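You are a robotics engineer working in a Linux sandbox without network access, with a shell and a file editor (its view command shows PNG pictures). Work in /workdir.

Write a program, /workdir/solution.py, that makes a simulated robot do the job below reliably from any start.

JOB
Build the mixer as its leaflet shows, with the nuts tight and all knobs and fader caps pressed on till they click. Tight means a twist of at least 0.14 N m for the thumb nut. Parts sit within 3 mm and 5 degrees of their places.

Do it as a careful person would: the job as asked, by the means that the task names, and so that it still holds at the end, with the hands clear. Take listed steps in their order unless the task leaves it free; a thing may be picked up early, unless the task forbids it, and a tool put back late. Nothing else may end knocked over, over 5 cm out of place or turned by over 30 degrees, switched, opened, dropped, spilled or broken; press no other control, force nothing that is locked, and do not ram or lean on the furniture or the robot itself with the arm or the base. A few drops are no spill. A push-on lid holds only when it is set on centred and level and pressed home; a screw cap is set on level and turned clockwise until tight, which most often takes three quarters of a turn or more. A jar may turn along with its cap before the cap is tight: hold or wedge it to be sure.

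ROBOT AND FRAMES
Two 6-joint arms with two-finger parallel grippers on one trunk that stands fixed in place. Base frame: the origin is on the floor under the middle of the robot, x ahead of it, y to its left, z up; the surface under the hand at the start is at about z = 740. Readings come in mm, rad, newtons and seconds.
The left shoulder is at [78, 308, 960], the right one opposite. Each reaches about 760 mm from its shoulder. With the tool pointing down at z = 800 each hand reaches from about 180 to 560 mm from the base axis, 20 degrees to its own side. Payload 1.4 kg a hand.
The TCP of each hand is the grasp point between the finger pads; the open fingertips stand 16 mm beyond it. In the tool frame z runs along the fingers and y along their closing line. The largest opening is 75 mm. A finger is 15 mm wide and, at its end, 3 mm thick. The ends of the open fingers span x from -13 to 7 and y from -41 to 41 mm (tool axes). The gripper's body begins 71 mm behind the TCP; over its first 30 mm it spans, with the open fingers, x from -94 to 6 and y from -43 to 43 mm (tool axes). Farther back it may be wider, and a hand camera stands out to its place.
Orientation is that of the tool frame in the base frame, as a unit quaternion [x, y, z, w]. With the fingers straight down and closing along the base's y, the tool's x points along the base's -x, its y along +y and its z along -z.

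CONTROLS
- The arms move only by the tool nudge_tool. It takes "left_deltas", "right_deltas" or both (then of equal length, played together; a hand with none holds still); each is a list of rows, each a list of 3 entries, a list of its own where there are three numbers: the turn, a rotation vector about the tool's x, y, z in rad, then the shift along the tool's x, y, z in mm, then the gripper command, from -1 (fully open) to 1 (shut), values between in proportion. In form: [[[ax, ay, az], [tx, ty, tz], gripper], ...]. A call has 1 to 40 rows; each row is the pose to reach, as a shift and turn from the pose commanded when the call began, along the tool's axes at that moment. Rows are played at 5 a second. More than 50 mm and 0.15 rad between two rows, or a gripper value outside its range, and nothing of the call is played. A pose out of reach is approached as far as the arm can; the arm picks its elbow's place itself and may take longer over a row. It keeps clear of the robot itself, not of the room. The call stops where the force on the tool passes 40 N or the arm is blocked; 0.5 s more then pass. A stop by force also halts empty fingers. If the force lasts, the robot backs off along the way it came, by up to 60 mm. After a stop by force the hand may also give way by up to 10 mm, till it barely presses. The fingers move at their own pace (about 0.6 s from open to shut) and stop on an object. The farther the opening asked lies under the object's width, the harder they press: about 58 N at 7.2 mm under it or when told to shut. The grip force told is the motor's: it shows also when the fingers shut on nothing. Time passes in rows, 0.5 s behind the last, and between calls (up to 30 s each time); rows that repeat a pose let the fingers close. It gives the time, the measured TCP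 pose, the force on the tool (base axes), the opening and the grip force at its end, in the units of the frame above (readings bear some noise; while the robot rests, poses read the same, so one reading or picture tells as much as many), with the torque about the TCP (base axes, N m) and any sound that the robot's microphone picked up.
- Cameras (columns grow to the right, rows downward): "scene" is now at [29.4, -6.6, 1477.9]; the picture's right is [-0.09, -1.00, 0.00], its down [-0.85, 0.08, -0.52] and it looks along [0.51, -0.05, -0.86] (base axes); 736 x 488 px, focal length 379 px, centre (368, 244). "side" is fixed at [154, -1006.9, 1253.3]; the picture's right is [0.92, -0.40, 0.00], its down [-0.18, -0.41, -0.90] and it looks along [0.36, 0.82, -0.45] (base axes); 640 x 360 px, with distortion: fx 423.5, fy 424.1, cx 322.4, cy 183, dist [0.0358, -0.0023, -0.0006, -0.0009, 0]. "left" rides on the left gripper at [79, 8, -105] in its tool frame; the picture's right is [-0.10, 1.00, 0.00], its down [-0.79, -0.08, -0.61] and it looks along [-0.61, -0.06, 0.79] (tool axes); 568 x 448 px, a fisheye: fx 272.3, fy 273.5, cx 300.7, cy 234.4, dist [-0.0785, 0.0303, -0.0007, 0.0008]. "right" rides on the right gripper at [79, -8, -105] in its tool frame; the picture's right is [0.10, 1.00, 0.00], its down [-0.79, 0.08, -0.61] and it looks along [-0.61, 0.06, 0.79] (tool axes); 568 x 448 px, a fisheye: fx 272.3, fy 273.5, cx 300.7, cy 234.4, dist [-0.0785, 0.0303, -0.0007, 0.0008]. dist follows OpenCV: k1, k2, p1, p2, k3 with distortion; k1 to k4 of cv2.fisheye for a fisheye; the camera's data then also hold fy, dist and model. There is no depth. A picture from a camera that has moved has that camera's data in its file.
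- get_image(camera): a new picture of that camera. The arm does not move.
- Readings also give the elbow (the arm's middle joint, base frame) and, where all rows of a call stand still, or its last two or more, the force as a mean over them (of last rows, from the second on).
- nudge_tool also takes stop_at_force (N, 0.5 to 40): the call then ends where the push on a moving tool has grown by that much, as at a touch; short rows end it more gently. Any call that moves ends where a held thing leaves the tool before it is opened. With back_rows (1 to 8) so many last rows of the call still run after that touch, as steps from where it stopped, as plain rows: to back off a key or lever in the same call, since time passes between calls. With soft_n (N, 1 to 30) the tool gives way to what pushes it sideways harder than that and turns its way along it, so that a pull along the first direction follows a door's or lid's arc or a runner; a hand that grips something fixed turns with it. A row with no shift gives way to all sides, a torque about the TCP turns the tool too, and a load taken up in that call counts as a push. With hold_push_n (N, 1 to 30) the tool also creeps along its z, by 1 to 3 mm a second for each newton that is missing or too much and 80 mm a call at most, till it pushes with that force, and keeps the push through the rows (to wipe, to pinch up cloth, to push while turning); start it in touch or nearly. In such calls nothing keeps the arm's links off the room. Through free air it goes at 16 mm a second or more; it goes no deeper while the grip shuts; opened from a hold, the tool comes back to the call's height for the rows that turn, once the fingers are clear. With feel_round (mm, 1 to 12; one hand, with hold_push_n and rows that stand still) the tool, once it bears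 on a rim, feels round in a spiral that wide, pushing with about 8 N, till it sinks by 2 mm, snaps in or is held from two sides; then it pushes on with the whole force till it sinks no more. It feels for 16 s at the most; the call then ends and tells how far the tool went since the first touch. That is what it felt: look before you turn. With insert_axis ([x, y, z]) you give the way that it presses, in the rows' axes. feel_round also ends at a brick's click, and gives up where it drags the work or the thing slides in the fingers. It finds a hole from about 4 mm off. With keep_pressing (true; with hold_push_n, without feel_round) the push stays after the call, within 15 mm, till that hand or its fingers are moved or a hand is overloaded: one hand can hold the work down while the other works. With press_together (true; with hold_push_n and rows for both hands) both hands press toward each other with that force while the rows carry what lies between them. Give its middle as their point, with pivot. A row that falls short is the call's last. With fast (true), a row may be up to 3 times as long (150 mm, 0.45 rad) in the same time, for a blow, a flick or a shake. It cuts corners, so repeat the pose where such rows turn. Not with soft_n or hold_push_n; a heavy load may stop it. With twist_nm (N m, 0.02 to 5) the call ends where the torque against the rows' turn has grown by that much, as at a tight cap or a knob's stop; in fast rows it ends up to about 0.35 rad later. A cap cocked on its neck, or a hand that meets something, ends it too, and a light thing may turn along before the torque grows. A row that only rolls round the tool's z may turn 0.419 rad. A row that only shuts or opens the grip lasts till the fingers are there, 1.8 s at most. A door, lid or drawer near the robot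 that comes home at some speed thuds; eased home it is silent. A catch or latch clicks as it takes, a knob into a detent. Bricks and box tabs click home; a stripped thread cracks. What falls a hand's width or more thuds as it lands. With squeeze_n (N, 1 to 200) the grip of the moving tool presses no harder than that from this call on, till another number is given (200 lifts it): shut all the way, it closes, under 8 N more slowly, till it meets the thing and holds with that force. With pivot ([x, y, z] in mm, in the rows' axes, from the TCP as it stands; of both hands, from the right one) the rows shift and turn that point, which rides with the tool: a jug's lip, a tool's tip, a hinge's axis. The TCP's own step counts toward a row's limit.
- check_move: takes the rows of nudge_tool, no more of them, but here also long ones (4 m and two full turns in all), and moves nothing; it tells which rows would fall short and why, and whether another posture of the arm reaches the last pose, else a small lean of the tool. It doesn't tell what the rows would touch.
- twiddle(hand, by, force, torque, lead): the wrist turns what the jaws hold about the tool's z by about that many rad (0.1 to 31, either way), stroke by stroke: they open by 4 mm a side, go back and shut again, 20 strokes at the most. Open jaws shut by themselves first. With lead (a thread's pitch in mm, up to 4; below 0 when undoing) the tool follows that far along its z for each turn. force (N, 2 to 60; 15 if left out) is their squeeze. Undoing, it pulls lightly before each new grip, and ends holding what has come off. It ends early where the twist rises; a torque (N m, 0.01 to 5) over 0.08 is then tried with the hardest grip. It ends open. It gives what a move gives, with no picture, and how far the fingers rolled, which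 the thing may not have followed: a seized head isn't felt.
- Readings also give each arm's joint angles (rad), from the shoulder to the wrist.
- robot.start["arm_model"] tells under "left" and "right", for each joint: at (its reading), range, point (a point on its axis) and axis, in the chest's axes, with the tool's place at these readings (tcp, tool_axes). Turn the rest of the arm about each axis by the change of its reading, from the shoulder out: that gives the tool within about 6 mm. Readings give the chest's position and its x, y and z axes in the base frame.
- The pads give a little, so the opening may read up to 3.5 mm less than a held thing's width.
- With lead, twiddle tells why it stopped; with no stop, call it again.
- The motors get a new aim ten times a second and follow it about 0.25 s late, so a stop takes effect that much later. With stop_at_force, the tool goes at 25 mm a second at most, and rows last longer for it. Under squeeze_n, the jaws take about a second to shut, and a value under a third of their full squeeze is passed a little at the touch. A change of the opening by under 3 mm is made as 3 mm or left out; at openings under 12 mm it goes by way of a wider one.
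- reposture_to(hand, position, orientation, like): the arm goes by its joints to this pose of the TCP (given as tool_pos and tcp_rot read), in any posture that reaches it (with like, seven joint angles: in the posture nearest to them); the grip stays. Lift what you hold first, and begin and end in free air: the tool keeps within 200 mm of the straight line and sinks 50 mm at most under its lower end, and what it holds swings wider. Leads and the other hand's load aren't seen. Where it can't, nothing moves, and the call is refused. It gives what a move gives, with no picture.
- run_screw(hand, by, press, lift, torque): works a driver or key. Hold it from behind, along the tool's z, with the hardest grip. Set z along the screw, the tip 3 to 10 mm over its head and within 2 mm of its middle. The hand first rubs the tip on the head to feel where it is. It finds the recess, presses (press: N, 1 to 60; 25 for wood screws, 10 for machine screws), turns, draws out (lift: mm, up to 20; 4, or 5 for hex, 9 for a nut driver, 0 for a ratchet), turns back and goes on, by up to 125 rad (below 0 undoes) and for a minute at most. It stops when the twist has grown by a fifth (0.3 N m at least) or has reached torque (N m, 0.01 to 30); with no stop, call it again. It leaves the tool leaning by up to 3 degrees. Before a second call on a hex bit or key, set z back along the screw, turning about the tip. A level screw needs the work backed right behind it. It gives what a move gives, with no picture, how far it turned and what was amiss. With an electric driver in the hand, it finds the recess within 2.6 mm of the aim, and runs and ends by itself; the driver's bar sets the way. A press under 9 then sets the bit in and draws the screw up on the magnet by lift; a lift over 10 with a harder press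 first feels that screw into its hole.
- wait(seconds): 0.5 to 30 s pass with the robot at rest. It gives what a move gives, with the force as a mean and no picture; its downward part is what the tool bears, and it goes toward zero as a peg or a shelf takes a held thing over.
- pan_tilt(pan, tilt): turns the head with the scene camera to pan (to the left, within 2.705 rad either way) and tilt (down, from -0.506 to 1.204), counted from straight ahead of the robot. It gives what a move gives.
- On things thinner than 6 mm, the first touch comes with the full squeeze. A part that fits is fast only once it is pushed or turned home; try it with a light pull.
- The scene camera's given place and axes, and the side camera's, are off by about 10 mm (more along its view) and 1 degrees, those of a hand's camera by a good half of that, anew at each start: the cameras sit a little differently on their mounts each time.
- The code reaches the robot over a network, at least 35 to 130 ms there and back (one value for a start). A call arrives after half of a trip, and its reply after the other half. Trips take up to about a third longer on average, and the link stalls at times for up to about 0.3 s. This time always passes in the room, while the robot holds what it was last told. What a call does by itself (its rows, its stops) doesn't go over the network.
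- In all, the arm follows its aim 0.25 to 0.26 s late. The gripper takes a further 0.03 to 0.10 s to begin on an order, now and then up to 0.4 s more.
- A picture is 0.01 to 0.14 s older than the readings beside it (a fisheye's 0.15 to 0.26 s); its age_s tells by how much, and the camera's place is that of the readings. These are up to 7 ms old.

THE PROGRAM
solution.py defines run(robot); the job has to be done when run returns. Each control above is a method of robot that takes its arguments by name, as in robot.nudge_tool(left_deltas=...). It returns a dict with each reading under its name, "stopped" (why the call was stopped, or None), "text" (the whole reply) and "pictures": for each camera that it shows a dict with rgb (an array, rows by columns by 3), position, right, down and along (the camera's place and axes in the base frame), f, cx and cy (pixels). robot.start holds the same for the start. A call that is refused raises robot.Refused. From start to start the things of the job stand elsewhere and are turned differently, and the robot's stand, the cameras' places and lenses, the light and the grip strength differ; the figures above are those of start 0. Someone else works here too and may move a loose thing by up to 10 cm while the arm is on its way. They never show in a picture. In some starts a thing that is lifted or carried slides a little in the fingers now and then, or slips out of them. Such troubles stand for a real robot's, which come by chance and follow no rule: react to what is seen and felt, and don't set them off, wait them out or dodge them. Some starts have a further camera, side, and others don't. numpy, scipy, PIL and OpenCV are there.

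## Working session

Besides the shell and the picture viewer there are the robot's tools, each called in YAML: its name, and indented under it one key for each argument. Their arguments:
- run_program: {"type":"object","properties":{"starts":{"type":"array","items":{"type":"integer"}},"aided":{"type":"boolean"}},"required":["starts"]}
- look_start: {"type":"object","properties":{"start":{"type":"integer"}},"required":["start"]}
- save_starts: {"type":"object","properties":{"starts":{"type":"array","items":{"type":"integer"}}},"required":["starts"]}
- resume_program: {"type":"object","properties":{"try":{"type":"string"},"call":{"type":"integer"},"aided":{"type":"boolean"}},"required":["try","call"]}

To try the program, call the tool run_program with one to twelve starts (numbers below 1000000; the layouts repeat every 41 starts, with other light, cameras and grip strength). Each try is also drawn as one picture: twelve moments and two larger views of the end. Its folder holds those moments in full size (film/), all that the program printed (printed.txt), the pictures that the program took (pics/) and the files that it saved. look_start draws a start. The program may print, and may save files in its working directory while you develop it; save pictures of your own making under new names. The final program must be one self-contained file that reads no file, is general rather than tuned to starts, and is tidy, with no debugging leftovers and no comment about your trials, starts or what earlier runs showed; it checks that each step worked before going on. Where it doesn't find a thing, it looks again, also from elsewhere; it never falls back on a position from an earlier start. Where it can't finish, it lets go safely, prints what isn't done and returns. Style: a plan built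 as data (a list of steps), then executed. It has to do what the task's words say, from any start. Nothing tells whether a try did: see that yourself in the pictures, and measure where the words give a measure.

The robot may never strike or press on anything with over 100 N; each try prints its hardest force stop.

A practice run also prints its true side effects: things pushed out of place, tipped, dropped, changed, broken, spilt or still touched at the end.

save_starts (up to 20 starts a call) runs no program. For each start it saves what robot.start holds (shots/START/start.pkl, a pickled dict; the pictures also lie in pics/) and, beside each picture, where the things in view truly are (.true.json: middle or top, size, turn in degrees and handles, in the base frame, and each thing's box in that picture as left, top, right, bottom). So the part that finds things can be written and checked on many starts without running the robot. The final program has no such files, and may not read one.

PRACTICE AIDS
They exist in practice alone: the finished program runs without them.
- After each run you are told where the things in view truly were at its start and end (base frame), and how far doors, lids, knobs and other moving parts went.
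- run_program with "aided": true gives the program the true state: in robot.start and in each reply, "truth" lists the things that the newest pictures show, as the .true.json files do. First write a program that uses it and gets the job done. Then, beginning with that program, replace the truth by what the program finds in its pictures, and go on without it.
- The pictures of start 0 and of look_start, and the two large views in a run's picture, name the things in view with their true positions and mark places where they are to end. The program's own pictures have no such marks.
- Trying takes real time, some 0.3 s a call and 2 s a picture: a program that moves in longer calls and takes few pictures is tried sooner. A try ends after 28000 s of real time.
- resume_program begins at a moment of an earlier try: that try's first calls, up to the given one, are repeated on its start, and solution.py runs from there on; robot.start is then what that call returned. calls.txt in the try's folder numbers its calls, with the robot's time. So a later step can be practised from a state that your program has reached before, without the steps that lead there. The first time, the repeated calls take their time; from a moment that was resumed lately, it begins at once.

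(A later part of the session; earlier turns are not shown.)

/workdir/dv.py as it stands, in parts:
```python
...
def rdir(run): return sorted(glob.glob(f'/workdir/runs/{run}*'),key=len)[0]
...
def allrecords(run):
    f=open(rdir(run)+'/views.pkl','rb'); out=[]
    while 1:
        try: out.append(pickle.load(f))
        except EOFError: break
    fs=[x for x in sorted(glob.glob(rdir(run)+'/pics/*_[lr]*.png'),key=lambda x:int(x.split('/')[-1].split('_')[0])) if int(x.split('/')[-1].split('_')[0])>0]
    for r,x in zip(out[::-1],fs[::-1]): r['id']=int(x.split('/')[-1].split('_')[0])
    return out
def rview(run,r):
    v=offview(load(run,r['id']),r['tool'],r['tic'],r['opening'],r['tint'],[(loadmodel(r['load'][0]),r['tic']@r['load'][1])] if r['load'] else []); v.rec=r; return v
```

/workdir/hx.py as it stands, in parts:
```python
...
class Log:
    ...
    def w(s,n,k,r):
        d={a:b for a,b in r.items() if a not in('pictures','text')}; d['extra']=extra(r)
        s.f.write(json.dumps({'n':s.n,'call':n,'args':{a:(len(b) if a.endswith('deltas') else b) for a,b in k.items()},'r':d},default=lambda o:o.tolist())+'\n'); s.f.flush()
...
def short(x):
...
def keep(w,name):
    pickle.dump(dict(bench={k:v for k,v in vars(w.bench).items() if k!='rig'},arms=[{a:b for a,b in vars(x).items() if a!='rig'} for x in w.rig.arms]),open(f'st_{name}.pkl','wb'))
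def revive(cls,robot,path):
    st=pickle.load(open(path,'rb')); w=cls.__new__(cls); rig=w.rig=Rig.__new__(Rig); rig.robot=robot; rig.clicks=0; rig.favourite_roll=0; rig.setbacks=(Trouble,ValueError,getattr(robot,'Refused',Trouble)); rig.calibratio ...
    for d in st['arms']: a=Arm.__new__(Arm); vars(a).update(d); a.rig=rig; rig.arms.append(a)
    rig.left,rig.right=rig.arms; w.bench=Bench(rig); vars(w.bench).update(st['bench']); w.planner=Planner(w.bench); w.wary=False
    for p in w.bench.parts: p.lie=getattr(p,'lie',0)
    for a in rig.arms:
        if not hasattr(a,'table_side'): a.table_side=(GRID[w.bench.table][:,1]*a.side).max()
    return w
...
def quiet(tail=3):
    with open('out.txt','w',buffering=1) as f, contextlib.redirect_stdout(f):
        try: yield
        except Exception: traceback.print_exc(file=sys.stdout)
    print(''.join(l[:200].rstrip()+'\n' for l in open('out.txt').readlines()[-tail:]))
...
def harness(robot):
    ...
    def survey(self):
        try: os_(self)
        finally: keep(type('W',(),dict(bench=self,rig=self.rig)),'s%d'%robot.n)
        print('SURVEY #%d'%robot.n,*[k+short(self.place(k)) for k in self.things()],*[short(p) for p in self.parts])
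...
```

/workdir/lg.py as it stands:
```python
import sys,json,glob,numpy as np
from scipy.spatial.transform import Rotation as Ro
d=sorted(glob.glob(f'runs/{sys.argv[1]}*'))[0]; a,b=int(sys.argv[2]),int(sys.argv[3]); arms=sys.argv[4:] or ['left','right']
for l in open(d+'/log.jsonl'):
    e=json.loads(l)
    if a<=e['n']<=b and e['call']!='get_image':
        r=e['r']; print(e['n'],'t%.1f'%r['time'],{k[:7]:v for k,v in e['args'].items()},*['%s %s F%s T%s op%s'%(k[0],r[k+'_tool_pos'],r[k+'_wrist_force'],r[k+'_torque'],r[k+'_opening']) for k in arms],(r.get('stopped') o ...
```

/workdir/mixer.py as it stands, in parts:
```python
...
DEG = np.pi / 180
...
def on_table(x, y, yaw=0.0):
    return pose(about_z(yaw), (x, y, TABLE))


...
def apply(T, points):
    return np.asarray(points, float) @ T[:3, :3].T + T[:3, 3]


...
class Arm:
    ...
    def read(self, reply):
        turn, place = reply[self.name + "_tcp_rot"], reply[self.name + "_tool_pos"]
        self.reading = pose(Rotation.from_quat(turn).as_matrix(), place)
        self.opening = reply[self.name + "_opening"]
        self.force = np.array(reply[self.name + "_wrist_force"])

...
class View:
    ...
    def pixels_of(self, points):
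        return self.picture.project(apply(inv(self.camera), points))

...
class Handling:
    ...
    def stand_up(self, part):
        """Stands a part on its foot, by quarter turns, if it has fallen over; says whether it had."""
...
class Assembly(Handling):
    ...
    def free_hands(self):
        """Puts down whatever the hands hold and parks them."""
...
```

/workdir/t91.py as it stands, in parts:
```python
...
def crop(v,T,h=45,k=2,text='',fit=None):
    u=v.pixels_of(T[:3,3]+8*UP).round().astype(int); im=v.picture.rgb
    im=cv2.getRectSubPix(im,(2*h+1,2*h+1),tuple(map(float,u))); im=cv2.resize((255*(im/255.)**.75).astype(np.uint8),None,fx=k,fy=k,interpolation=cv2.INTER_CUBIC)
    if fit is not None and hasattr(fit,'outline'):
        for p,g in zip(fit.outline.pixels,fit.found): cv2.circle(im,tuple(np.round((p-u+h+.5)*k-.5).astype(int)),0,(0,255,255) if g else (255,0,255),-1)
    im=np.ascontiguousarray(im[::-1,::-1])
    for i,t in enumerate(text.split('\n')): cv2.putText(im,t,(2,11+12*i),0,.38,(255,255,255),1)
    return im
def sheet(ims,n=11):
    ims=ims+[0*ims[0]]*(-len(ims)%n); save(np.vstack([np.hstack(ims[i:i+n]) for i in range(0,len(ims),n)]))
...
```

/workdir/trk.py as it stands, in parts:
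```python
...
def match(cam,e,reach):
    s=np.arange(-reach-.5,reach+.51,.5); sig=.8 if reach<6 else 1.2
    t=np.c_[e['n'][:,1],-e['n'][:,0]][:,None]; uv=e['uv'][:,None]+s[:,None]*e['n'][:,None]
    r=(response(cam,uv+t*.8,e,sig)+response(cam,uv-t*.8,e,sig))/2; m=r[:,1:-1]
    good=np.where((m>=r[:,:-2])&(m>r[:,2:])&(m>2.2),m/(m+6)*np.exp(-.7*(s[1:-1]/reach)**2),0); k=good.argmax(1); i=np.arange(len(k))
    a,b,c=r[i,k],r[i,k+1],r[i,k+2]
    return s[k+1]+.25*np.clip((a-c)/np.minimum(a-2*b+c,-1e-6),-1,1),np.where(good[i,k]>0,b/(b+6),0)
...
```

```bash
cd /workdir && cat src/i_parts.py src/f_bench.py
```

```text
# ---------------------------------------------------------------- nuts, knobs and caps

HANDOVER = shift(0, -68, PLATE_TOP)  # a free spot on the faceplate that both hands reach
# Where a part is tried on its pin, ahead and aside of where the camera puts the pin, likeliest first.
SEARCH = [(0, 0)] + sorted(((1.2 * (i + j % 2 / 2), 1.0 * j) for i in range(-3, 4) for j in range(-2, 3)),
                           key=lambda offset: np.hypot(offset[0], 1.4 * offset[1]))[:19]
NUT_FLATS = 17.35  # the most that the fingers read on a nut's flats
RUNNING_TWIST, FINAL_TWIST = 0.22, 0.3  # N m, at which a nut's strokes stop


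class Assembly(Handling):
    """Puts the small parts on the closed mixer."""

    def fetch(self, seat):
        """Takes a part in a grip that suits its seat, by way of the hand-over spot if need be; gives the arm."""
        self.place_case()
        if all(part.kind != seat.kind for part in self.bench.parts):
            any(self.stand_up(part) for part in self.bench.parts if part.kind == LOOKALIKES.get(seat.kind))
        for _ in range(6):
            part, transfer = self.planner.fitting(seat)
            if np.isfinite(transfer.cost):
                self.pick(part, transfer)
                return transfer.arm
            spot = self.bench.place("case") @ HANDOVER
            options = [(part, self.planner.transfer(part, spot)) for part in self.bench.likely_parts(seat.kind)]
            part, transfer = min(options, key=lambda option: option[1].cost)
            if np.isfinite(transfer.cost):
                self.pick(part, transfer)
                self.set_down(transfer.arm, spot)
            else:
                self.draw_in(max((part for part, _ in options), key=lambda part: part.weight))
        raise Trouble(f"the {seat.kind} part is out of reach")

    def touch(self, arm, goal, case):
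        """Lowers a hand through a goal until its part bears lightly on something, and takes a look."""
        arm.drop_to(shift(z=4) @ goal)
        for depth in (7, 13):
            arm.move(shift(z=-depth) @ goal, step=2.1, rest=2)
            if gap_between(goal, arm.pose)[5] > 2.5 - depth:
                break
        return self.look_past_part(arm, case, 8)

    def look_past_part(self, arm, case, slide):
        """A view from a hand that holds a part, the case's pose in it, and the part's pose in the case's frame."""
        view = View(arm)
        seen = view.camera @ locate(view.picture, self.bench.model("case") + GROUND, inv(view.camera) @ case,
                                    (0.005, 0.005, 0.01, 2, 2, 1.5), [view.fingers, *view.held], slide, 0, 0, 1).pose
        return view, seen, inv(seen) @ view.tool @ arm.load.pose

    def thread(self, arm, seat):
        """Slips the part in a hand over its pin; gives the case's pose.

        A first touch beside the hole tells how high the part sits in the fingers, which the camera alone cannot.
        """
        case, pin = self.hover(arm, "case", seat.top, 12, 2.0), seat.top[:3, 3]
        across, make_up = (seat.top @ inv(arm.load.pose))[:3, 1] * [1, 1, 0], np.zeros(3)
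        for _ in range(4):
            beside = case @ shift(*4.5 * across + make_up) @ seat.top
            view, seen, part = self.touch(arm, beside @ inv(arm.load.pose), case)
            astray = (part[:3, 3] - pin) @ across - 4.5
            make_up -= 0.65 * astray * across
            if abs(astray) < 1.8:
                break
        if abs(astray) > 1.8 or abs(part[2, 3] - pin[2]) > 7:
            raise Trouble(f"the {seat.kind} part does not meet its pin")
        sight = part[:3, 3] + 8 * UP - (inv(seen) @ view.camera)[:3, 3]
        self.refit(view, "case", seen, inv(view.tool) @ seen @ shift(*sight * (pin[2] - part[2, 3]) / sight[2]) @ part)
        goal, levels = seat.top @ inv(arm.load.pose), [0.0]
        for ahead, aside in SEARCH:
            wanted = ahead * np.cross(across, UP) + aside * across
            off = self.touch(arm, case @ shift(*wanted + make_up) @ goal, case)[2][:3, 3] - pin
            if off[2] < np.median(levels) - (1.15 if seat.kind == "nut" else 4):
                if norm(off[:2]) < 3.5 and (seat.kind != "nut" or off[2] > -4.5):
                    return case
                break
            levels.append(off[2])
            make_up += 0.7 * np.clip(wanted - off, -2, 2) * [1, 1, 0]
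        raise Trouble(f"the {seat.kind} part does not go over its pin")

    def height_on_pin(self, view, case, seat):
        """How far over its seat a picture shows a part, or None. case: the case's pose in the camera's frame."""
        home = case @ seat.home
        others = [view.fingers, (self.bench.model("case", without=seat) + GROUND, case)]
        fits = [Fit(view.picture, PART_MODELS[seat.kind], home, (0.005, 0.005, 0.02, 0.5, 0.5, 8), others,
                    home @ shift(z=z), (4, 3, 2, 2), 2.0) for z in (0, 3, 6)]
        fit = max(fits, key=lambda fit: fit.quality)
        shown = fit.quality > 0.45 and view.is_coloured_like(seat.kind, fit.pose)
        return (inv(home) @ fit.pose)[2, 3] if shown else None

    def leave_on_pin(self, arm, seat):
        """Lets go of a part that is on its pin, and looks whether it has stayed there."""
        self.let_go(arm, arm.opening + 13, 85)
        self.bench.fitted.append(seat)
        if self.height_on_pin(*self.look_at_case(arm), seat) is None:
            if all(self.height_on_pin(*self.look_at_case(other, anew=True), seat) is None for other in self.rig.arms):
                self.bench.fitted.remove(seat)
                raise Trouble(f"the {seat.kind} part has not stayed on its pin")

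    def press(self, arm, goal, clicks):
        """Presses down beyond a goal, harder and harder, until the count of clicks has grown."""
        for depth in range(8, 52, 4):
            if self.rig.clicks > clicks or arm.force[2] > 33 or gap_between(goal, arm.pose)[5] < -7:
                break
            if arm.move(shift(z=-depth) @ goal, step=2.1, rest=2)["stopped"]:
                break
        return self.rig.clicks > clicks

    def fit_knob(self, seat):
        """Puts a knob or a fader cap on its pin and presses it on until it clicks."""
        if seat not in self.bench.fitted:
            arm = self.fetch(seat)
            clicks = self.rig.clicks
            case = self.thread(arm, seat)
            seat.fast = self.press(arm, case @ seat.home @ inv(arm.load.pose), clicks)
            self.leave_on_pin(arm, seat)
        if not seat.fast:
            top = seat.home @ shift(z=corners_of(PART_MODELS[seat.kind])[:, 2].max())
            arm, hold = self.planner.poke(top)
            self.park(self.rig.other(arm))
            goal = self.hover(arm, "case", top @ hold, 16, 1.0, 0) @ top @ hold
            seat.fast = self.press(arm, goal, self.rig.clicks)
            self.let_go(arm, 0)
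        if not seat.fast:
            raise Trouble(f"the {seat.kind} part does not click")

    def seek_flats(self, arm):
        """Grips a nut anew until the fingers lie on flats of its knurl; held by corners, it rolls away at a touch."""
        load, relief = arm.load, self.bench.obstacles()
        for hand in arm.pose @ load.pose @ turned(np.array([15, -15, 30, -30, 8, -8]) * DEG) @ inv(load.pose):
            if arm.opening > NUT_FLATS and ease(hand, arm.side) > 0 and clearance(hand, 30, relief) > 0:
                arm.load = None
                arm.grip(30)
                arm.settle(hand, 1.2, 1.5 * DEG, 3)
                self.close_on(arm, load)

    def play_on_stud(self, arm, case):
        """Tugs the nut in a hand to both sides, and gives how far it goes on the mixer."""
        arm.relax()
        start, places = arm.pose, []
        for side in SIGNS:
            arm.move(start @ shift(y=6.5 * side), step=3.4, rest=2)
            places.append(self.look_past_part(arm, case, 16)[2][:3, 3])
        arm.move(start @ shift(y=-1), step=4)
        return (places[1] - places[0]) @ (inv(case) @ start)[:3, 1]

    def fit_nut(self, seat):
        """Starts a thumb nut on its stud, runs it down and tightens it."""
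        if seat not in self.bench.fitted:
            arm = self.fetch(seat)
            self.seek_flats(arm)
            case = self.thread(arm, seat)
            home = case @ seat.home
            poses = home @ shift(z=-2) @ turned(np.arange(0, -2.5, -0.13)) @ inv(home) @ arm.pose
            relief = self.bench.obstacles()
            relief[norm(GRID - home[:2, 3], axis=-1) < 16] = PLATE_TOP
            free = (ease(poses, arm.side) > 0) & (clearance(poses, arm.opening + 13, relief) > 0)
            arm.move(*shift(z=-4) @ poses[:max(np.logical_and.accumulate(free).sum(), 1)], twist_nm=0.3)
            if self.play_on_stud(arm, case) > 2.5:
                raise Trouble("the nut has not caught on its stud")
            self.leave_on_pin(arm, seat)
        self.screw_down(seat)

    def turn_nut(self, arm, arc, first, torque):
        """One stroke along an arc of tool poses, from pose `first` on; gives its angle if the twist stopped it."""
        reached = int(np.argmin([norm(gap_between(arm.pose, T)[:3]) for T in arc]))
        back = arc[np.linspace(reached, first, abs(reached - first) + 1).round().astype(int)]
        self.rig.play({arm: [arm.aim] * 2 + [arm.aim_for(T) for T in (*back, arc[first])]}, 32)
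        arm.settle(arc[first], 2, 3 * DEG, 3, known=True)
        arm.grip(0)
        if not 14 < arm.opening < 22:
            raise Trouble("the fingers missed the nut")
        start = arm.pose
        reply = self.rig.play({arm: [arm.aim_for(T) for T in (*arc[first:], arc[-1])]}, twist_nm=torque)
        return norm(gap_between(start, arm.pose)[:3]) if "torque grew" in (reply["stopped"] or "") else None

    def screw_down(self, seat):
        """Turns a nut stroke by stroke until the twist rises, and looks whether it is down.

        A hand that meets something is stopped, too; a tight nut stops it at once, wherever the stroke begins.
        """
        arm, hold, angle = self.planner.stroke(seat)
        holds = seat.home @ shift(z=1.5) @ turned(np.linspace(0, -angle, int(angle / 0.135) + 2)) @ hold
        self.park(self.rig.other(arm))
        case = self.hover(arm, "case", holds[0], 22, 1.5, 32)
        arm.lower(case @ holds[0])
        checks, stops = [(0, RUNNING_TWIST), (0, FINAL_TWIST), (len(holds) // 3, FINAL_TWIST)], 0
        for _ in range(int(20 * np.pi / angle) + len(checks)):
            turn = self.turn_nut(arm, case @ holds, *checks[stops])
            stops = 0 if turn is None else stops + 1 if turn < 42 * DEG else 1
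            if stops == len(checks):
                break
        self.let_go(arm, 32, 85)
        height = self.height_on_pin(*self.look_at_case(arm), seat)
        seat.fast = stops == len(checks) and height is not None and height < 2.5
        if not seat.fast:
            raise Trouble("the nut is not tight")

    def inspect(self):
        """Looks the finished mixer over with both hands and takes them out of the way."""
        unseen = list(self.bench.fitted)
        for arm in self.rig.arms:
            view, case = self.look_at_case(arm, anew=True)
            heights = {seat: self.height_on_pin(view, case, seat) for seat in unseen}
            unseen = [seat for seat, height in heights.items() if height is None or height > 3.5]
            self.park(arm)
        if unseen:
            raise Trouble("not seen in place: " + ", ".join(seat.kind for seat in unseen))

    def free_hands(self):
        """Puts down whatever the hands hold and parks them."""
        for arm in self.rig.arms:
            if arm.load:
                self.put_back(arm)
            elif arm.pose[2, 3] < TABLE + CRUISE - 15:
                self.let_go(arm, max(arm.width, min(arm.opening + 13, FULL_OPENING)))
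        for arm in self.rig.arms:
            self.park(arm)

    def give_up(self):
        """Frees the hands; what cannot be put back is lowered until it touches, and left there."""
        try:
            self.free_hands()
        except self.rig.setbacks:
            for arm in self.rig.arms:
                if arm.load:
                    arm.load = None
                    arm.move(shift(z=TABLE + 10 - arm.pose[2, 3]) @ arm.pose, step=4, stop_at_force=15)
                arm.grip(min(arm.opening + 13, FULL_OPENING))
                arm.move(backed(arm.pose, 40), step=10)

    def put_back(self, arm):
        bench, load = self.bench, arm.load
        arm.relax()
        if load.kind == "card":
            self.rest_card(arm, self.planner.rest_for_card(arm))
        elif load.kind == "plate":
            now, place = levelled(arm.pose @ load.pose), bench.place("plate")
            height = OVER_CASE if now[2, 3] > TABLE + 8 else 0.0
            now[2, 3] = TABLE
            paths = [glide(now, place, turn) for turn in turns_between(now, place)]
            path = max(paths, key=lambda path: min(ease(path @ inv(load.pose), arm.side).min(), 0))
            self.carry_plate(arm, path, height)
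            self.leave_plate(arm, place)
        else:
            arm.rise(95)
            self.set_down(arm, self.planner.spot_for(arm))
# ---------------------------------------------------------------- what is known of the bench

TALL, BODY_FRONT = 400.0, 158.0
CASE_HALF, PLATE_HALF = (137, 91), (125, 90)
MAIN_SLOT = 2  # of the rack
# Where the hands look from: x, y (mirrored for the right hand), z, yaw and tilt in degrees.
OUTLOOKS = ((350, 410, 950, 0, 0), (500, 420, 950, 5, 20), (400, 330, 970, 10, 18), (430, 240, 950, -30, 20),
            (470, 130, 920, 10, 24), (350, 120, 930, -10, 2), (390, 70, 940, -12, 20))
PARKING = (330, 410, 950, 0, 0)
# The least share of a thing's edges that a picture must show.
FAIR_FIT = {"case": 0.5, "rack": 0.52, "plate": 0.6, "card": 0.52}


def outlook(arm, x, y, z, yaw, tilt):
    return arm.within_reach(hand_pose((x, y * arm.side, z), yaw * arm.side * DEG, tilt * DEG))


def best_rectangles(views, tint, half, height):
    """For each view the score and pose of the rectangle that a colour fills best, and that view; best first."""
    return sorted(((*view.best_rectangle(tint, half, height), view) for view in views), key=lambda found: -found[0])


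def stands_on_table(T):
    return lean_of(T) < 12 * DEG and abs(T[2, 3] - TABLE) < 35


def agreed(sightings):
    """The parts that several sightings add up to."""
    def support(part, radius):
        return sum(other.weight for other in sightings
                   if other.kind == part.kind and norm(other.place - part.place) < radius)

    parts = []
    for part in sorted(sightings, key=lambda part: -support(part, 16) - support(part, 5) - part.weight):
        if all(norm(other.place - part.place) > 20 + 8 * (support(part, 5) < 0.5) for other in parts):
            parts.append(Part(part.kind, part.pose, support(part, 16)))
    return parts


class Bench:
    """Where things are, how far the mixer is built, and where there is room."""

    def __init__(self, rig):
        self.rig, self.calibration = rig, rig.calibration
< truncated lines 291-294 >
...None  # the pose of a card that is neither in the rack nor fitted
        self.propped = None  # the pose of a faceplate that has fallen onto other things
        self.chance = np.random.default_rng(0)

    def things(self):
        return ["case", "rack"] + ([] if self.closed else ["plate"])

    def place(self, thing):
        fallen = {"card": self.stray, "plate": self.propped}.get(thing)
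        return self.calibration.place(thing) if fallen is None else fallen

    @property
    def main_is_out(self):
        return MAIN_SLOT not in self.racked and 3 not in self.carded

    def model(self, thing, without=None):
        """A large thing as it now is. without: a fitted part's seat, or a card's column, that is left out."""
        if thing == "plate":
            return plate_model()
        if thing == "rack":
            cards = [card_model(k == MAIN_SLOT, RACK_SLOTS[k], RACK_FLOOR) for k in self.racked]
            return sum(cards, rack_model())
        if self.closed:
            seats = [seat for seat in self.fitted if seat is not without]
            return closed_model() + [solid.at(seat.home) for seat in seats for solid in PART_MODELS[seat.kind]]
        cards = [card_model(k == 3, COLUMNS[k], CASE_FLOOR) for k in self.carded if k != without]
        return sum(cards, case_model())

    def scene(self, without=()):
        strays = [] if self.stray is None or "card" in without else [(stray_model(self.main_is_out), self.stray)]
        return [(self.model(thing), self.place(thing)) for thing in self.things() if thing not in without] + strays

    def fit(self, view, thing, guess, slide=30):
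        strays = [(solids, inv(view.camera) @ T) for solids, T in self.scene(self.things())]
        return locate(view.picture, self.model(thing) + GROUND, inv(view.camera) @ guess, LOOSE,
                      [view.fingers, *view.held, *strays], slide)

    def fit_stray(self, view, guess, slide=8):
        others = [(solids, inv(view.camera) @ T) for solids, T in self.scene(["card"]) + [(GROUND, on_table(0, 0))]]
        return locate(view.picture, stray_model(self.main_is_out), inv(view.camera) @ guess, (0.1, 0.15, 0.1, 6, 6, 6),
                      [view.fingers, *others], slide, 0, 0, 2)

    def likely_strays(self, views):
        """The views that show most of a stray card's colours, and poses of it that climbed towards those colours."""
        marks = card_marks(self.main_is_out)
        board = next(iter(marks))
        scene = [([solid for solid in solids if not 1.1 < solid.colours[0, 0] / solid.colours[0, 1] < 2], T)
                 for solids, T in self.scene()]
        images = {view: view.evidence(marks, scene) for view in views}
        near = {view: self.table * (norm(GRID - view.camera[:2, 3], axis=-1) < 450) for view in views}
        areas = {view: view.on_grid(images[view][board] > 0.5, 25) * near[view] for view in views}
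        views = sorted(views, key=lambda view: -areas[view].sum())[:5]
        likelihood = sum(areas[view] for view in views).ravel().astype(float) + 1e-9

        def scores(poses):
            total = 0
            for (tint, points), view in itertools.product(marks.items(), views):
                pixels = view.pixels_of((poses @ np.c_[points, np.ones(len(points))].T)[:, :3].swapaxes(1, 2))
                shown = cv2.remap(images[view][tint], pixels.astype(np.float32), None, cv2.INTER_LINEAR)
                total += shown.mean(1) * (1 if tint == board else 0.4)
            return total

        count, middle = 20000, shift(z=18)
        places = GRID.reshape(-1, 2)[self.chance.choice(len(likelihood), count, p=likelihood / likelihood.sum())]
        turns = Rotation.from_euler("ZXY", self.chance.uniform(-1, 1, (count, 3)) * (180, 15, 110), degrees=True)
        poses = twists(np.c_[turns.as_rotvec(), places, TABLE + self.chance.uniform(0, 60, count)]) @ inv(middle)
        poses = poses[np.argsort(-scores(poses))[:200]]
        for size in np.geomspace(1, 0.15, 24):
            steps = self.chance.normal(0, size, (12, len(poses), 6)) * (0.12, 0.4, 0.12, 7, 12, 7)
            steps[0] = 0
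            trials = poses @ middle @ twists(steps) @ inv(middle)
            poses = trials[scores(trials.reshape(-1, 4, 4)).reshape(12, -1).argmax(0), np.arange(len(poses))]
        distinct, corners = [], [(0, -80, 0), (0, 80, 0), (0, 0, 60)]
        for T in poses[np.argsort(-scores(poses))]:
            if len(distinct) < 5 and all(abs(apply(T - other, corners)).max() > 14 for other in distinct):
                distinct.append(T)
        return views[:3], distinct

    def find_stray(self, views):
        """The pose of the missing card, be it fallen over or back in a slot."""
        views, guesses = self.likely_strays(views)
        guesses += [self.place("rack") @ shift(x, 0, RACK_FLOOR) for k, x in enumerate(RACK_SLOTS)
                    if k not in self.racked]
        guesses += [self.place("case") @ shift(COLUMNS[len(self.carded)], 0, CASE_FLOOR)]
        trials = []
        for guess in guesses:
            fits = {view: self.fit_stray(view, guess) for view in views}
            best = max(views, key=lambda view: fits[view].merit)
            trials.append((sum(max(fit.quality - 0.35, 0) * fit.merit for fit in fits.values()), fits[best], best))
        _, fit, view = max(trials, key=lambda trial: trial[0])
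        found = view.camera @ fit.pose
        sunk = TABLE - apply(found, corners_of(card_model(self.main_is_out)))[:, 2].min()
        if fit.quality < FAIR_FIT["card"] or sunk > 15:
            raise Trouble("the missing card is not to be seen")
        return shift(z=max(sunk, 0)) @ found

    def find_propped(self, views):
        """The pose of a faceplate that does not lie flat on the table."""
        points = np.array([(x, y, 0) for x in range(-124, 125, 8) for y in range(-88, 89, 8)])
        relief, trials = self.obstacles(["plate"]), []
        for height in (10, 40, 70):
            for _, T, view in best_rectangles(views, "pale", PLATE_HALF, height)[:2]:
                below = relief[cells(apply(T, points))] % TALL
                x, y, z = linprog((0, 0, 1), -(points + UP), -below, bounds=(None, None)).x  # the plane on top of all
                for turn in (0, np.pi):
                    fit = self.fit(view, "plate", T @ pose(rotation(np.arctan([y, -x, 0])) @ about_z(turn), z * UP))
                    seen = view.camera @ fit.pose
                    if fit.quality > FAIR_FIT["plate"] and len(fit.outline) > 100 and lean_of(seen) < 40 * DEG:
                        trials.append((fit.quality + view.likeness(plate_model(), fit.pose), seen))
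        if not trials:
            raise Trouble("the plate is not to be seen")
        return max(trials, key=lambda trial: trial[0])[1]

    def learn(self, view, thing, fit):
        return self.calibration.learn(thing, view.reading, view.arm.side, inv(view.arm.tool_in_camera) @ fit.pose)

    def search(self, views, thing, rival=None):
        """Finds a large thing anywhere in the pictures and notes its place; gives its view and fit."""
        mark = {"case": ("pale", PLATE_HALF, 50) if self.closed else ("green", (122, 86), 20),
                "rack": ("wood", (88, 83), 12), "plate": ("pale", PLATE_HALF, 2)}[thing]
        for score, T, view in best_rectangles(views, *mark)[:3]:
            turns = np.arange(0, 360, 90 if thing == "rack" else 180) * DEG
            fits = [self.fit(view, thing, T @ pose(about_z(turn)), 25) for turn in turns if score > 0.15]
            fits = [fit for fit in fits + [rival] if fit and fit.quality > FAIR_FIT[thing] + 0.06 * (fit is not rival)
                    and len(fit.outline) > 100 and stands_on_table(view.camera @ fit.pose)]
            if fits:
                fit = max(fits, key=lambda f: f.quality + view.likeness(self.model(thing), f.pose))
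                if not self.learn(view, thing, fit):
                    self.calibration.put(thing, view.camera @ fit.pose, 60)
                    if not self.learn(view, thing, fit):
                        continue
                return view, fit
        return None

    def sight(self, view, thing):
        """The pose of a large thing in a view, be it where it was expected or not."""
        if thing == "card":
            fit = self.fit_stray(view, self.stray, 20)
            if fit.quality < 0.7 * FAIR_FIT[thing]:  # from close by, much of it lies in the hand's shadow
                raise Trouble("the card is not where it was")
            self.stray = view.camera @ fit.pose
            return self.stray
        if thing == "plate" and self.propped is not None:
            fit = self.fit(view, thing, self.propped, 20)
            if fit.quality < FAIR_FIT[thing]:
                raise Trouble("the plate is not where it was")
            self.propped = view.camera @ fit.pose
            return self.propped
        self.calibration.loosen(thing, 0.4)
        fit = self.fit(view, thing, self.place(thing), 20)
        if fit.quality < FAIR_FIT[thing] + 0.12 or not self.learn(view, thing, fit):
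            found = self.search([view], thing, fit)
            if found is None:
                raise Trouble(f"the {thing} is not where it was")
            fit = found[1]
        return view.camera @ fit.pose

    def survey(self):
        """Looks the table over with both hands, from other places each time, and maps it."""
        views, (left, right) = [], self.rig.arms
        for places in zip(OUTLOOKS, OUTLOOKS[::-1]):
            aside = self.chance.uniform(-1, 1, 5) * (25, 25, 10, 10, 3) * (self.table is not None)
            routes = {arm: [outlook(arm, *(place + aside))] for arm, place in zip((left, right), places)}
            if self.rig.move(routes, 0, rest=3)["stopped"]:
                raise Trouble("an arm was stopped while looking round")
            views += [View(left), View(right)]
        left.move(outlook(left, *PARKING))
        self.take_in(views)

    def pin_down(self, views, thing):
        """Finds a large thing and learns from every picture that shows it well; says whether it was found."""
        found = self.search(views, thing)
        if found is None:
            return False
        for view in sorted(views, key=lambda v: v.arm is not found[0].arm):
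            if view is not found[0] and self.shows(view, thing):
                fit = self.fit(view, thing, self.place(thing))
                if fit.quality > 0.7 and len(fit.outline) > 150:
                    self.learn(view, thing, fit)
        return True

    def take_in(self, views):
        """Makes the map anew from a round of pictures."""
        riding = [(part.kind, inv(self.place("case")) @ part.pose) for part in self.parts if part.on_mixer]
        self.stray = self.propped = None
        unseen = [thing for thing in self.things() if not self.pin_down(views, thing)]
        if "plate" in unseen and self.table is not None:
            self.propped = self.find_propped(views)  # it may well hide the case or the rack
        elif unseen:
            raise Trouble(f"the {unseen[0]} is not to be seen")
        self.map_table(views)
        if len(self.racked) + len(self.carded) < len(COLUMNS):
            self.stray = self.find_stray(views)
        hidden = [Part(part.kind, part.pose, 0.1) for part in self.parts if self.propped is not None
                  and (abs(apply(inv(self.propped), part.pose[:3, 3])[:2]) < np.add(PLATE_HALF, 25)).all()]
        self.parts = agreed([part for view in views for part in view.parts(self.scene(), self.table)] + hidden)
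        self.parts += [Part(kind, self.place("case") @ T) for kind, T in riding]

    def likely_parts(self, kind):
        """The loose parts of a kind, but for those that were seen far less surely than others."""
        parts = [part for part in self.parts if part.kind == kind]
        if not parts:
            raise Trouble(f"no {kind} part is to be seen")
        return [part for part in parts if part.weight >= min(1, 0.3 * max(other.weight for other in parts))]

    def notice(self, view):
        """Brings the loose parts that a view shows up to date, and gives them."""
        noticed = []
        for seen in view.parts(self.scene(), self.table):
            nearest = min(self.parts, key=lambda part: norm(part.place - seen.place), default=None)
            if nearest is None or norm(nearest.place - seen.place) > 20:
                if seen.weight > 1.5:
                    self.parts.append(seen)
                    noticed.append(seen)
            elif nearest.kind == seen.kind and seen.weight > 1.5 and nearest not in noticed and not nearest.lie:
                nearest.pose = seen.pose
                noticed.append(nearest)
        return noticed

    def shows(self, view, thing):
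        corners = apply(self.place(thing), [(x, y, 20) for x in (-90, 0, 90) for y in (-70, 0, 70)])
        return view.picture.shows(view.pixels_of(corners)).sum() >= 7 and norm(corners[4] - view.camera[:3, 3]) < 520

    def map_table(self, views):
        """Marks the table's top, and all room on it and before it that has nothing tall in it."""
        bare = sum(view.on_grid(view.masks["table"] & ~view.covered(), 0) for view in views) > 0.8
        bare = cv2.morphologyEx(bare.astype(np.uint8), cv2.MORPH_OPEN, disc(8))
        known = bare | (self.relief(self.scene(), np.zeros(bare.shape, np.float32)) > 0)
        labels, stats = cv2.connectedComponentsWithStats(cv2.morphologyEx(known, cv2.MORPH_CLOSE, disc(45)))[1:3]
        low = labels == 1 + stats[1:, cv2.CC_STAT_AREA].argmax()
        hull = cv2.convexHull(np.argwhere(low & bare)[:, ::-1].astype(np.int32))
        self.table = cv2.fillConvexPoly(np.zeros_like(bare), hull, 1) > 0
        for arm in self.rig.arms:
            arm.table_side = (GRID[self.table & (GRID[..., 0] < 560)][:, 1] * arm.side).max()
        low |= ~np.logical_or.accumulate(low) & low.any(0)
        self.low = (cv2.morphologyEx(low.astype(np.uint8), cv2.MORPH_CLOSE, disc(10)) > 0) & (GRID[..., 0] > BODY_FRONT)

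    def obstacles(self, without=()):
        """The relief of everything on the bench, a little wider than it is."""
        parts = [(part.solids, part.pose) for part in self.parts if part not in without and "parts" not in without]
        return cv2.dilate(self.relief(self.scene(without) + parts), disc(CELL))

    def relief(self, scene, heights=None):
        """The height of what stands on each cell of the grid."""
        heights = np.where(self.low, 0, TALL).astype(np.float32) if heights is None else heights
        bodies = [apply(T, solid.corners) for solids, T in scene for solid in solids]
        for corners in sorted(bodies, key=lambda corners: corners[:, 2].max()):
            outline = cv2.convexHull(np.round((corners[:, 1::-1] - GRID_CORNER[::-1]) / CELL * 16).astype(np.int32))
            cv2.fillConvexPoly(heights, outline, float(corners[:, 2].max() - TABLE), shift=4)
        return heights
```

```bash
cd /workdir && tail -4 runs/069_start96/out.txt | cut -c1-700; cat > solution.py <<'EOF'
import sys; sys.path.insert(0,'/workdir')
from hx import *
def run(robot):
  with quiet(1):
    robot=harness(robot); w=revive(Assembly,robot,'/workdir/runs/069_start96/st_end.pkl')
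    for x in w.rig.arms: x.read(robot.start)
    for p in list(w.bench.parts):
        try: print('PART',short(p),'%.1f'%p.weight); print('  ->',w.stand_up(p))
        except w.rig.setbacks as e: print('TROUBLE',e); w.free_hands()
    w.free_hands(); w.bench.survey(); keep(w,'end'); print('END',robot.n)
EOF
```

```text
    see plate r #335 q0.96 161  jump [-0.3 -0.2] res [-2.5  0.1  0.5] [0.  0.5 0. ]
    see plate r #335 q0.93 256  jump [-0.3 -0.1] res [-1.5 -0.9  0.3] [-0.1  0.2 -0. ]
SURVEY #335 case(595.1,-17.6,740.0;-89.0) rack(603.4,276.8,740.0;-93.3) plate(667.5,-390.7,740.0;-12.9) cap(409,192) nut(433,95) cap(415,-302) nut(398,286) nut(458,-179) red(360,0) nut(464,-293) black(380,146) red(370,-234) cap(373,-171) blue(497,180) blue(441,385) red(402,411) blue(573,413) yellow(371,-486)
END 335
```

resume_program:
  try: "069_start96"
  call: 335

```text
start 96: the program ran to its end; ended at 1695 s after 518 calls; force stops 0; side effects: none; picture: runs/070_start96/film.png
truly, at the start (base frame, mm): mixer case middle [591.0, -18.0, 770.0], turned -89.0 degrees; channel card middle [602.0, 341.0, 776.0], turned -93.0 degrees; channel card middle [595.0, 210.0, 776.0], turned -93.0 degrees; channel card middle [600.0, 297.0, 776.0], turned -93.0 degrees; main card middle [597.0, 253.0, 776.0], turned -93.0 degrees; faceplate middle [661.0, -390.0, 758.0], turned -13.0 degrees; thumb nut middle [405.0, 239.0, 746.0], turned 139.0 degrees; thumb nut middle [427.0, 94.0, 746.0], turned 152.0 degrees; thumb nut middle [427.0, -247.0, 746.0], turned -167.0 degrees; thumb nut middle [464.0, -291.0, 746.0], turned 12.0 degrees; red knob middle [398.0, 407.0, 749.0], turned -84.0 degrees; red knob middle [356.0, -1.0, 749.0], turned 70.0 degrees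; red knob middle [464.0, -235.0, 749.0], turned 6.0 degrees; blue knob middle [568.0, 410.0, 749.0], turned 68.0 degrees; blue knob middle [472.0, 140.0, 749.0], turned -5.0 degrees; blue knob middle [486.0, 185.0, 749.0], turned -85.0 degrees
truly, at the end (base frame, mm): mixer case middle [591.0, -18.0, 770.0], turned -89.0 degrees; channel card middle [602.0, 341.0, 776.0], turned -93.0 degrees; channel card middle [595.0, 210.0, 776.0], turned -93.0 degrees; channel card middle [600.0, 297.0, 776.0], turned -93.0 degrees; main card middle [597.0, 253.0, 776.0], turned -93.0 degrees; faceplate middle [661.0, -390.0, 758.0], turned -13.0 degrees; thumb nut middle [397.0, 288.0, 746.0], turned -99.0 degrees; thumb nut middle [378.0, 19.0, 746.0], turned 160.0 degrees; thumb nut middle [363.0, -306.0, 746.0], turned 141.0 degrees; thumb nut middle [459.0, -295.0, 746.0], turned 11.0 degrees; red knob middle [397.0, 408.0, 749.0], turned -84.0 degrees; red knob middle [356.0, -1.0, 749.0], turned 70.0 degrees; red knob middle [416.0, -411.0, 749.0], turned -34.0 degrees; blue knob middle [568.0, 410.0, 749.0], turned 68.0 degrees; blue knob middle [460.0, 352.0, 748.0], turned -99.0 degrees; blue knob middle [491.0, 179.0, 749.0], turned -83.0 degrees
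END 518
```

```bash
cd /workdir && grep FINAL runs/069_start96/out.txt | sed 's/np.float64//g' | cut -c1-600; grep -v '  see ' runs/070_start96/out.txt | cut -c1-420
```

```text
FINAL [('cap', 0, (410.0), (188.0)), ('red', 0, (362.0), (4.0)), ('nut', 0, (440.0), (105.0)), ('nut', 0, (463.0), (-294.0)), ('blue', 0, (503.0), (178.0)), ('red', 0, (406.0), (412.0)), ('blue', 0, (575.0), (410.0)), ('blue', 0, (503.0), (215.0)), ('nut', 2, (399.0), (293.0)), ('red', 1, (370.0), (-234.0)), ('cap', 2, (371.0), (-171.0)), ('black', 2, (385.0), (145.0)), ('yellow', 1, (370.0), (-485.0)), ('blue', 2, (445.0), (385.0)), ('nut', 1, (456.0), (-179.0)), ('cap', 2, (415.0), (-305.0))]
PART cap(409,192) 6.6
[0-6] examine cap(415,191) -> 
[0-6] stand_up cap(415,191) -> False
  -> False
PART nut(438,94) 6.1
[6-12] examine RAISED Trouble('the nut part is not where it was')
[6-12] stand_up RAISED Trouble('the nut part is not where it was')
TROUBLE the nut part is not where it was
[12-16] free_hands -> 
PART cap(415,-302) 5.4
[16-22] examine cap(421,-303) lie2 yaw98 -> 
[22-28] take cap(415,-303) lie2 yaw99 T(r,306,w23,tilt36) -> 
[28-37] set_down R(op37.4) (400.0,-65.0,740.0;-90.0) -> cap(400,-65)
[37-43] examine cap(400,-65) -> 
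[16-43] stand_up cap(415,-303) lie2 yaw99 -> True
  -> True
PART nut(400,287) 5.7
[43-50] examine nut(405,288) lie2 yaw-0 -> 
[50-56] take RAISED Trouble('the left hand met something')
[43-56] stand_up RAISED Trouble('the left hand met something')
TROUBLE the left hand met something
[56-60] free_hands -> 
PART nut(460,-175) 5.1
[60-66] examine nut(461,-176) lie1 yaw-165 -> 
[66-71] take nut(465,-175) lie1 yaw-165 T(r,34,w19,tilt48) -> 
[71-79] set_down R(op30.7) (370.0,-305.0,740.0;-90.0) -> nut(370,-305)
[79-85] examine nut(372,-305) -> 
[60-85] stand_up nut(465,-175) lie1 yaw-165 -> True
  -> True
PART red(364,4) 5.0
[85-92] examine red(364,-1) -> 
[85-92] stand_up red(364,-1) -> False
  -> False
PART nut(469,-294) 4.9
[92-99] examine nut(467,-292) -> 
[92-99] stand_up nut(467,-292) -> False
  -> False
PART black(381,144) 4.6
[99-106] examine black(384,144) lie2 yaw0 -> 
[106-114] take black(381,145) lie2 yaw0 T(l,306,w28,tilt36) -> 
[114-122] set_down L(op40.7) (445.0,325.0,740.0;-90.0) -> black(445,325)
[122-128] examine black(436,326) lie1 yaw-180 -> 
[128-135] take black(442,325) lie1 yaw179 T(l,38,w28,tilt48) -> 
[135-143] set_down L(op40.7) (370.0,100.0,740.0;-90.0) -> black(370,100)
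[143-149] examine black(376,104) lie2 yaw0 -> 
[149-155] take RAISED Trouble('the left hand met something')
[99-155] stand_up RAISED Trouble('the left hand met something')
TROUBLE the left hand met something
[155-159] free_hands -> 
PART red(373,-233) 4.5
[159-165] examine red(375,-233) lie1 yaw76 -> 
[165-170] take red(370,-234) lie1 yaw75 T(r,59,w17,tilt30) -> 
[170-178] set_down R(op30.0) (430.0,-425.0,740.0;-90.0) -> red(430,-425)
[178-184] examine red(422,-423) -> 
[159-184] stand_up red(370,-234) lie1 yaw75 -> True
  -> True
PART cap(379,-169) 4.5
[184-190] examine cap(378,-168) lie2 yaw149 -> 
[190-197] take cap(370,-170) lie2 yaw149 T(r,303,w23,tilt36) -> 
[197-205] set_down R(op37.4) (460.0,-170.0,740.0;-90.0) -> cap(460,-170)
[205-211] examine cap(460,-169) lie1 yaw26 -> 
[211-216] take cap(457,-171) lie1 yaw25 T(r,235,w23,tilt6) -> 
[216-223] set_down R(op37.4) (445.0,-230.0,740.0;-90.0) -> cap(445,-230)
[223-229] examine cap(446,-229) lie1 yaw5 -> 
[229-235] take cap(439,-230) lie1 yaw5 T(r,235,w23,tilt12) -> 
[235-244] set_down R(op37.4) (415.0,-185.0,740.0;-90.0) -> cap(415,-185)
[244-250] examine cap(415,-185) lie1 yaw-151 -> 
[250-257] take cap(419,-184) lie1 yaw-152 T(r,36,w23,tilt48) -> 
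[257-265] set_down R(op37.4) (370.0,-230.0,740.0;-90.0) -> cap(370,-230)
[265-271] examine cap(375,-230) lie2 yaw-115 -> 
[271-278] take cap(368,-233) lie2 yaw-116 T(r,303,w23,tilt36) -> 
[278-287] set_down R(op37.4) (415.0,-155.0,740.0;-90.0) -> cap(415,-155)
[287-293] examine cap(413,-155) lie1 yaw31 -> 
[293-298] take cap(409,-156) lie1 yaw31 T(r,235,w23,tilt0) -> 
[298-307] set_down R(op37.4) (430.0,-230.0,740.0;-90.0) -> cap(430,-230)
[184-307] stand_up RAISED Trouble('the cap part cannot be stood up')
TROUBLE the cap part cannot be stood up
[307-308] free_hands -> 
PART blue(503,179) 4.4
[308-314] examine blue(499,178) -> 
[308-314] stand_up blue(499,178) -> False
  -> False
PART blue(456,388) 2.8
[314-320] examine blue(445,387) lie2 yaw-0 -> 
[320-329] take blue(441,385) lie2 yaw-0 T(l,309,w17,tilt36) -> 
[329-338] set_down L(op29.2) (415.0,520.0,740.0;-90.0) -> blue(415,520)
[338-344] examine blue(416,519) lie1 yaw27 -> 
[344-351] take blue(410,515) lie1 yaw27 T(l,279,w18,tilt30) -> 
[351-361] set_down L(op31.1) (400.0,490.0,740.0;-90.0) -> blue(400,490)
[361-367] examine blue(399,493) lie1 yaw-131 -> 
[367-374] take blue(405,495) lie1 yaw-133 T(l,37,w17,tilt48) -> 
[374-381] set_down L(op30.7) (460.0,340.0,740.0;-90.0) -> blue(460,340)
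[381-387] examine blue(463,339) lie2 yaw0 -> 
[387-396] take blue(459,335) lie2 yaw0 T(l,305,w17,tilt36) -> 
[396-404] set_down L(op30.0) (445.0,460.0,740.0;-90.0) -> blue(445,460)
[404-410] examine blue(439,462) lie1 yaw-141 -> 
[410-417] take blue(447,467) lie1 yaw-138 T(l,41,w17,tilt48) -> 
[417-425] set_down L(op29.6) (400.0,535.0,740.0;-90.0) -> blue(400,535)
[425-431] examine blue(403,539) lie2 yaw0 -> 
[431-441] take blue(396,534) lie2 yaw0 T(l,306,w16,tilt36) -> 
[441-450] set_down L(op30.0) (475.0,355.0,740.0;-90.0) -> blue(475,355)
[314-450] stand_up RAISED Trouble('the blue part cannot be stood up')
TROUBLE the blue part cannot be stood up
[450-451] free_hands -> 
PART red(412,414) 2.5
[451-457] examine red(407,413) -> 
[451-457] stand_up red(407,413) -> False
  -> False
PART blue(582,415) 2.0
[457-463] examine blue(575,414) -> 
[457-463] stand_up blue(575,414) -> False
  -> False
PART yellow(371,-486) 1.2
[463-470] examine yellow(378,-490) lie1 yaw33 -> 
[470-477] take yellow(371,-487) lie1 yaw32 T(r,59,w17,tilt30) -> 
[477-486] set_down R(op30.0) (460.0,-350.0,740.0;-90.0) -> yellow(460,-350)
[486-492] examine yellow(457,-349) -> 
[463-492] stand_up yellow(371,-487) lie1 yaw32 -> True
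  -> True
[492-496] free_hands -> 
SURVEY #518 case(595.2,-17.9,740.0;-89.0) rack(603.8,276.4,740.0;-93.4) plate(667.7,-390.7,740.0;-12.9) cap(405,193) cap(429,-231) yellow(452,-349) nut(402,289) nut(465,-293) red(362,1) blue(467,353) blue(497,180) cap(397,-68) black(371,103) nut(383,20) red(402,410) nut(368,-306) blue(574,411) red(419,-412)
END 518
```

```bash
cd /workdir && cat > t98.py <<'EOF'
from t91 import *
def exams(run):
    A=allrecords(run); out=[]
    for l in open(rdir(run)+'/out.txt'):
        m=re.match(r'\[(\d+)-(\d+)\] examine (\w+)\((-?\d+),(-?\d+)\)(?: lie(\d) yaw(-?\d+))?',l)
        if m: out.append(([r for r in A if int(m[1])<r['n']<=int(m[2])],m[3],int(m[6] or 0),on_table(float(m[4]),float(m[5]),float(m[7] or 0)*DEG),int(m[1])))
    return out
if __name__=='__main__':
    run=sys.argv[1]; ims=[]
    for rs,k,lie,T,n in exams(run):
        if len(sys.argv)>2 and str(n) not in sys.argv[2:]: continue
        for r in rs:
            v=rview(run,r); im=crop(v,T,h=30,k=2,text=f'{k} {lie} #{n}')
            if lie==1:
                u=v.pixels_of(apply(T,[(0,0,8),(16,0,8)])); d=-(u[1]-u[0])*2; cv2.circle(im,(int(61+d[0]),int(61+d[1])),2,(0,255,0),-1)
            ims.append(im)
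    sheet(ims,12)
EOF
python t98.py 070_start96; python lg.py 070_start96 52 57 left | cut -c1-220;  python lg.py 070_start96 152 156 left | cut -c1-220; grep -n -B3 'take RAISED' runs/070_start96/out.txt | cut -c1-250
```

```text
53 t768.8 {'left_de': 3} l [396.1, 286.1, 771.5] F[-5.9, 0.6, 2.2] T[-0.07, -0.02, 0.03] op32.9 
54 t769.9 {'left_de': 2} l [395.4, 284.8, 770.8] F[-3.4, 1.4, 1.3] T[-0.04, -0.04, 0.03] op32.9 
55 t771.4 {'left_de': 4, 'stop_at': 20} l [394.8, 284.2, 762.7] F[0.1, 0.8, 11.8] T[-1.02, -0.37, 0.26] op32.9 
56 t772.4 {'left_de': 2, 'stop_at': 12} l [394.8, 284.1, 762.8] F[-0.1, 1.3, 10.5] T[-1.03, -0.36, 0.26] op32.9 
57 t774.1 {'left_de': 5} l [394.1, 282.8, 765.1] F[-1.0, 0.9, 0.2] T[0.01, 0.02, 0.01] op32.9 
152 t991.9 {'left_de': 3} l [373.1, 111.3, 777.1] F[-0.4, 0.4, 1.4] T[0.08, 0.0, -0.01] op42.5 
153 t992.9 {'left_de': 2} l [372.6, 110.6, 777.6] F[-2.1, 0.5, 1.2] T[0.01, 0.01, 0.0] op42.5 
154 t994.5 {'left_de': 4, 'stop_at': 20} l [371.1, 109.5, 765.7] F[-2.2, 1.8, 8.5] T[0.73, -0.43, -0.24] op42.5 
155 t995.5 {'left_de': 2, 'stop_at': 12} l [371.1, 109.6, 765.8] F[-1.0, 0.8, 8.8] T[0.64, -0.36, -0.18] op42.5 
156 t996.9 {'left_de': 4} l [370.5, 108.7, 767.9] F[1.3, 0.2, -1.5] T[-0.01, -0.03, -0.01] op42.5 
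16-  -> True
17-PART nut(400,287) 5.7
18-[43-50] examine nut(405,288) lie2 yaw-0 -> 
19:[50-56] take RAISED Trouble('the left hand met something')
--
43-[128-135] take black(442,325) lie1 yaw179 T(l,38,w28,tilt48) -> 
44-[135-143] set_down L(op40.7) (370.0,100.0,740.0;-90.0) -> black(370,100)
45-[143-149] examine black(376,104) lie2 yaw0 -> 
46:[149-155] take RAISED Trouble('the left hand met something')
```

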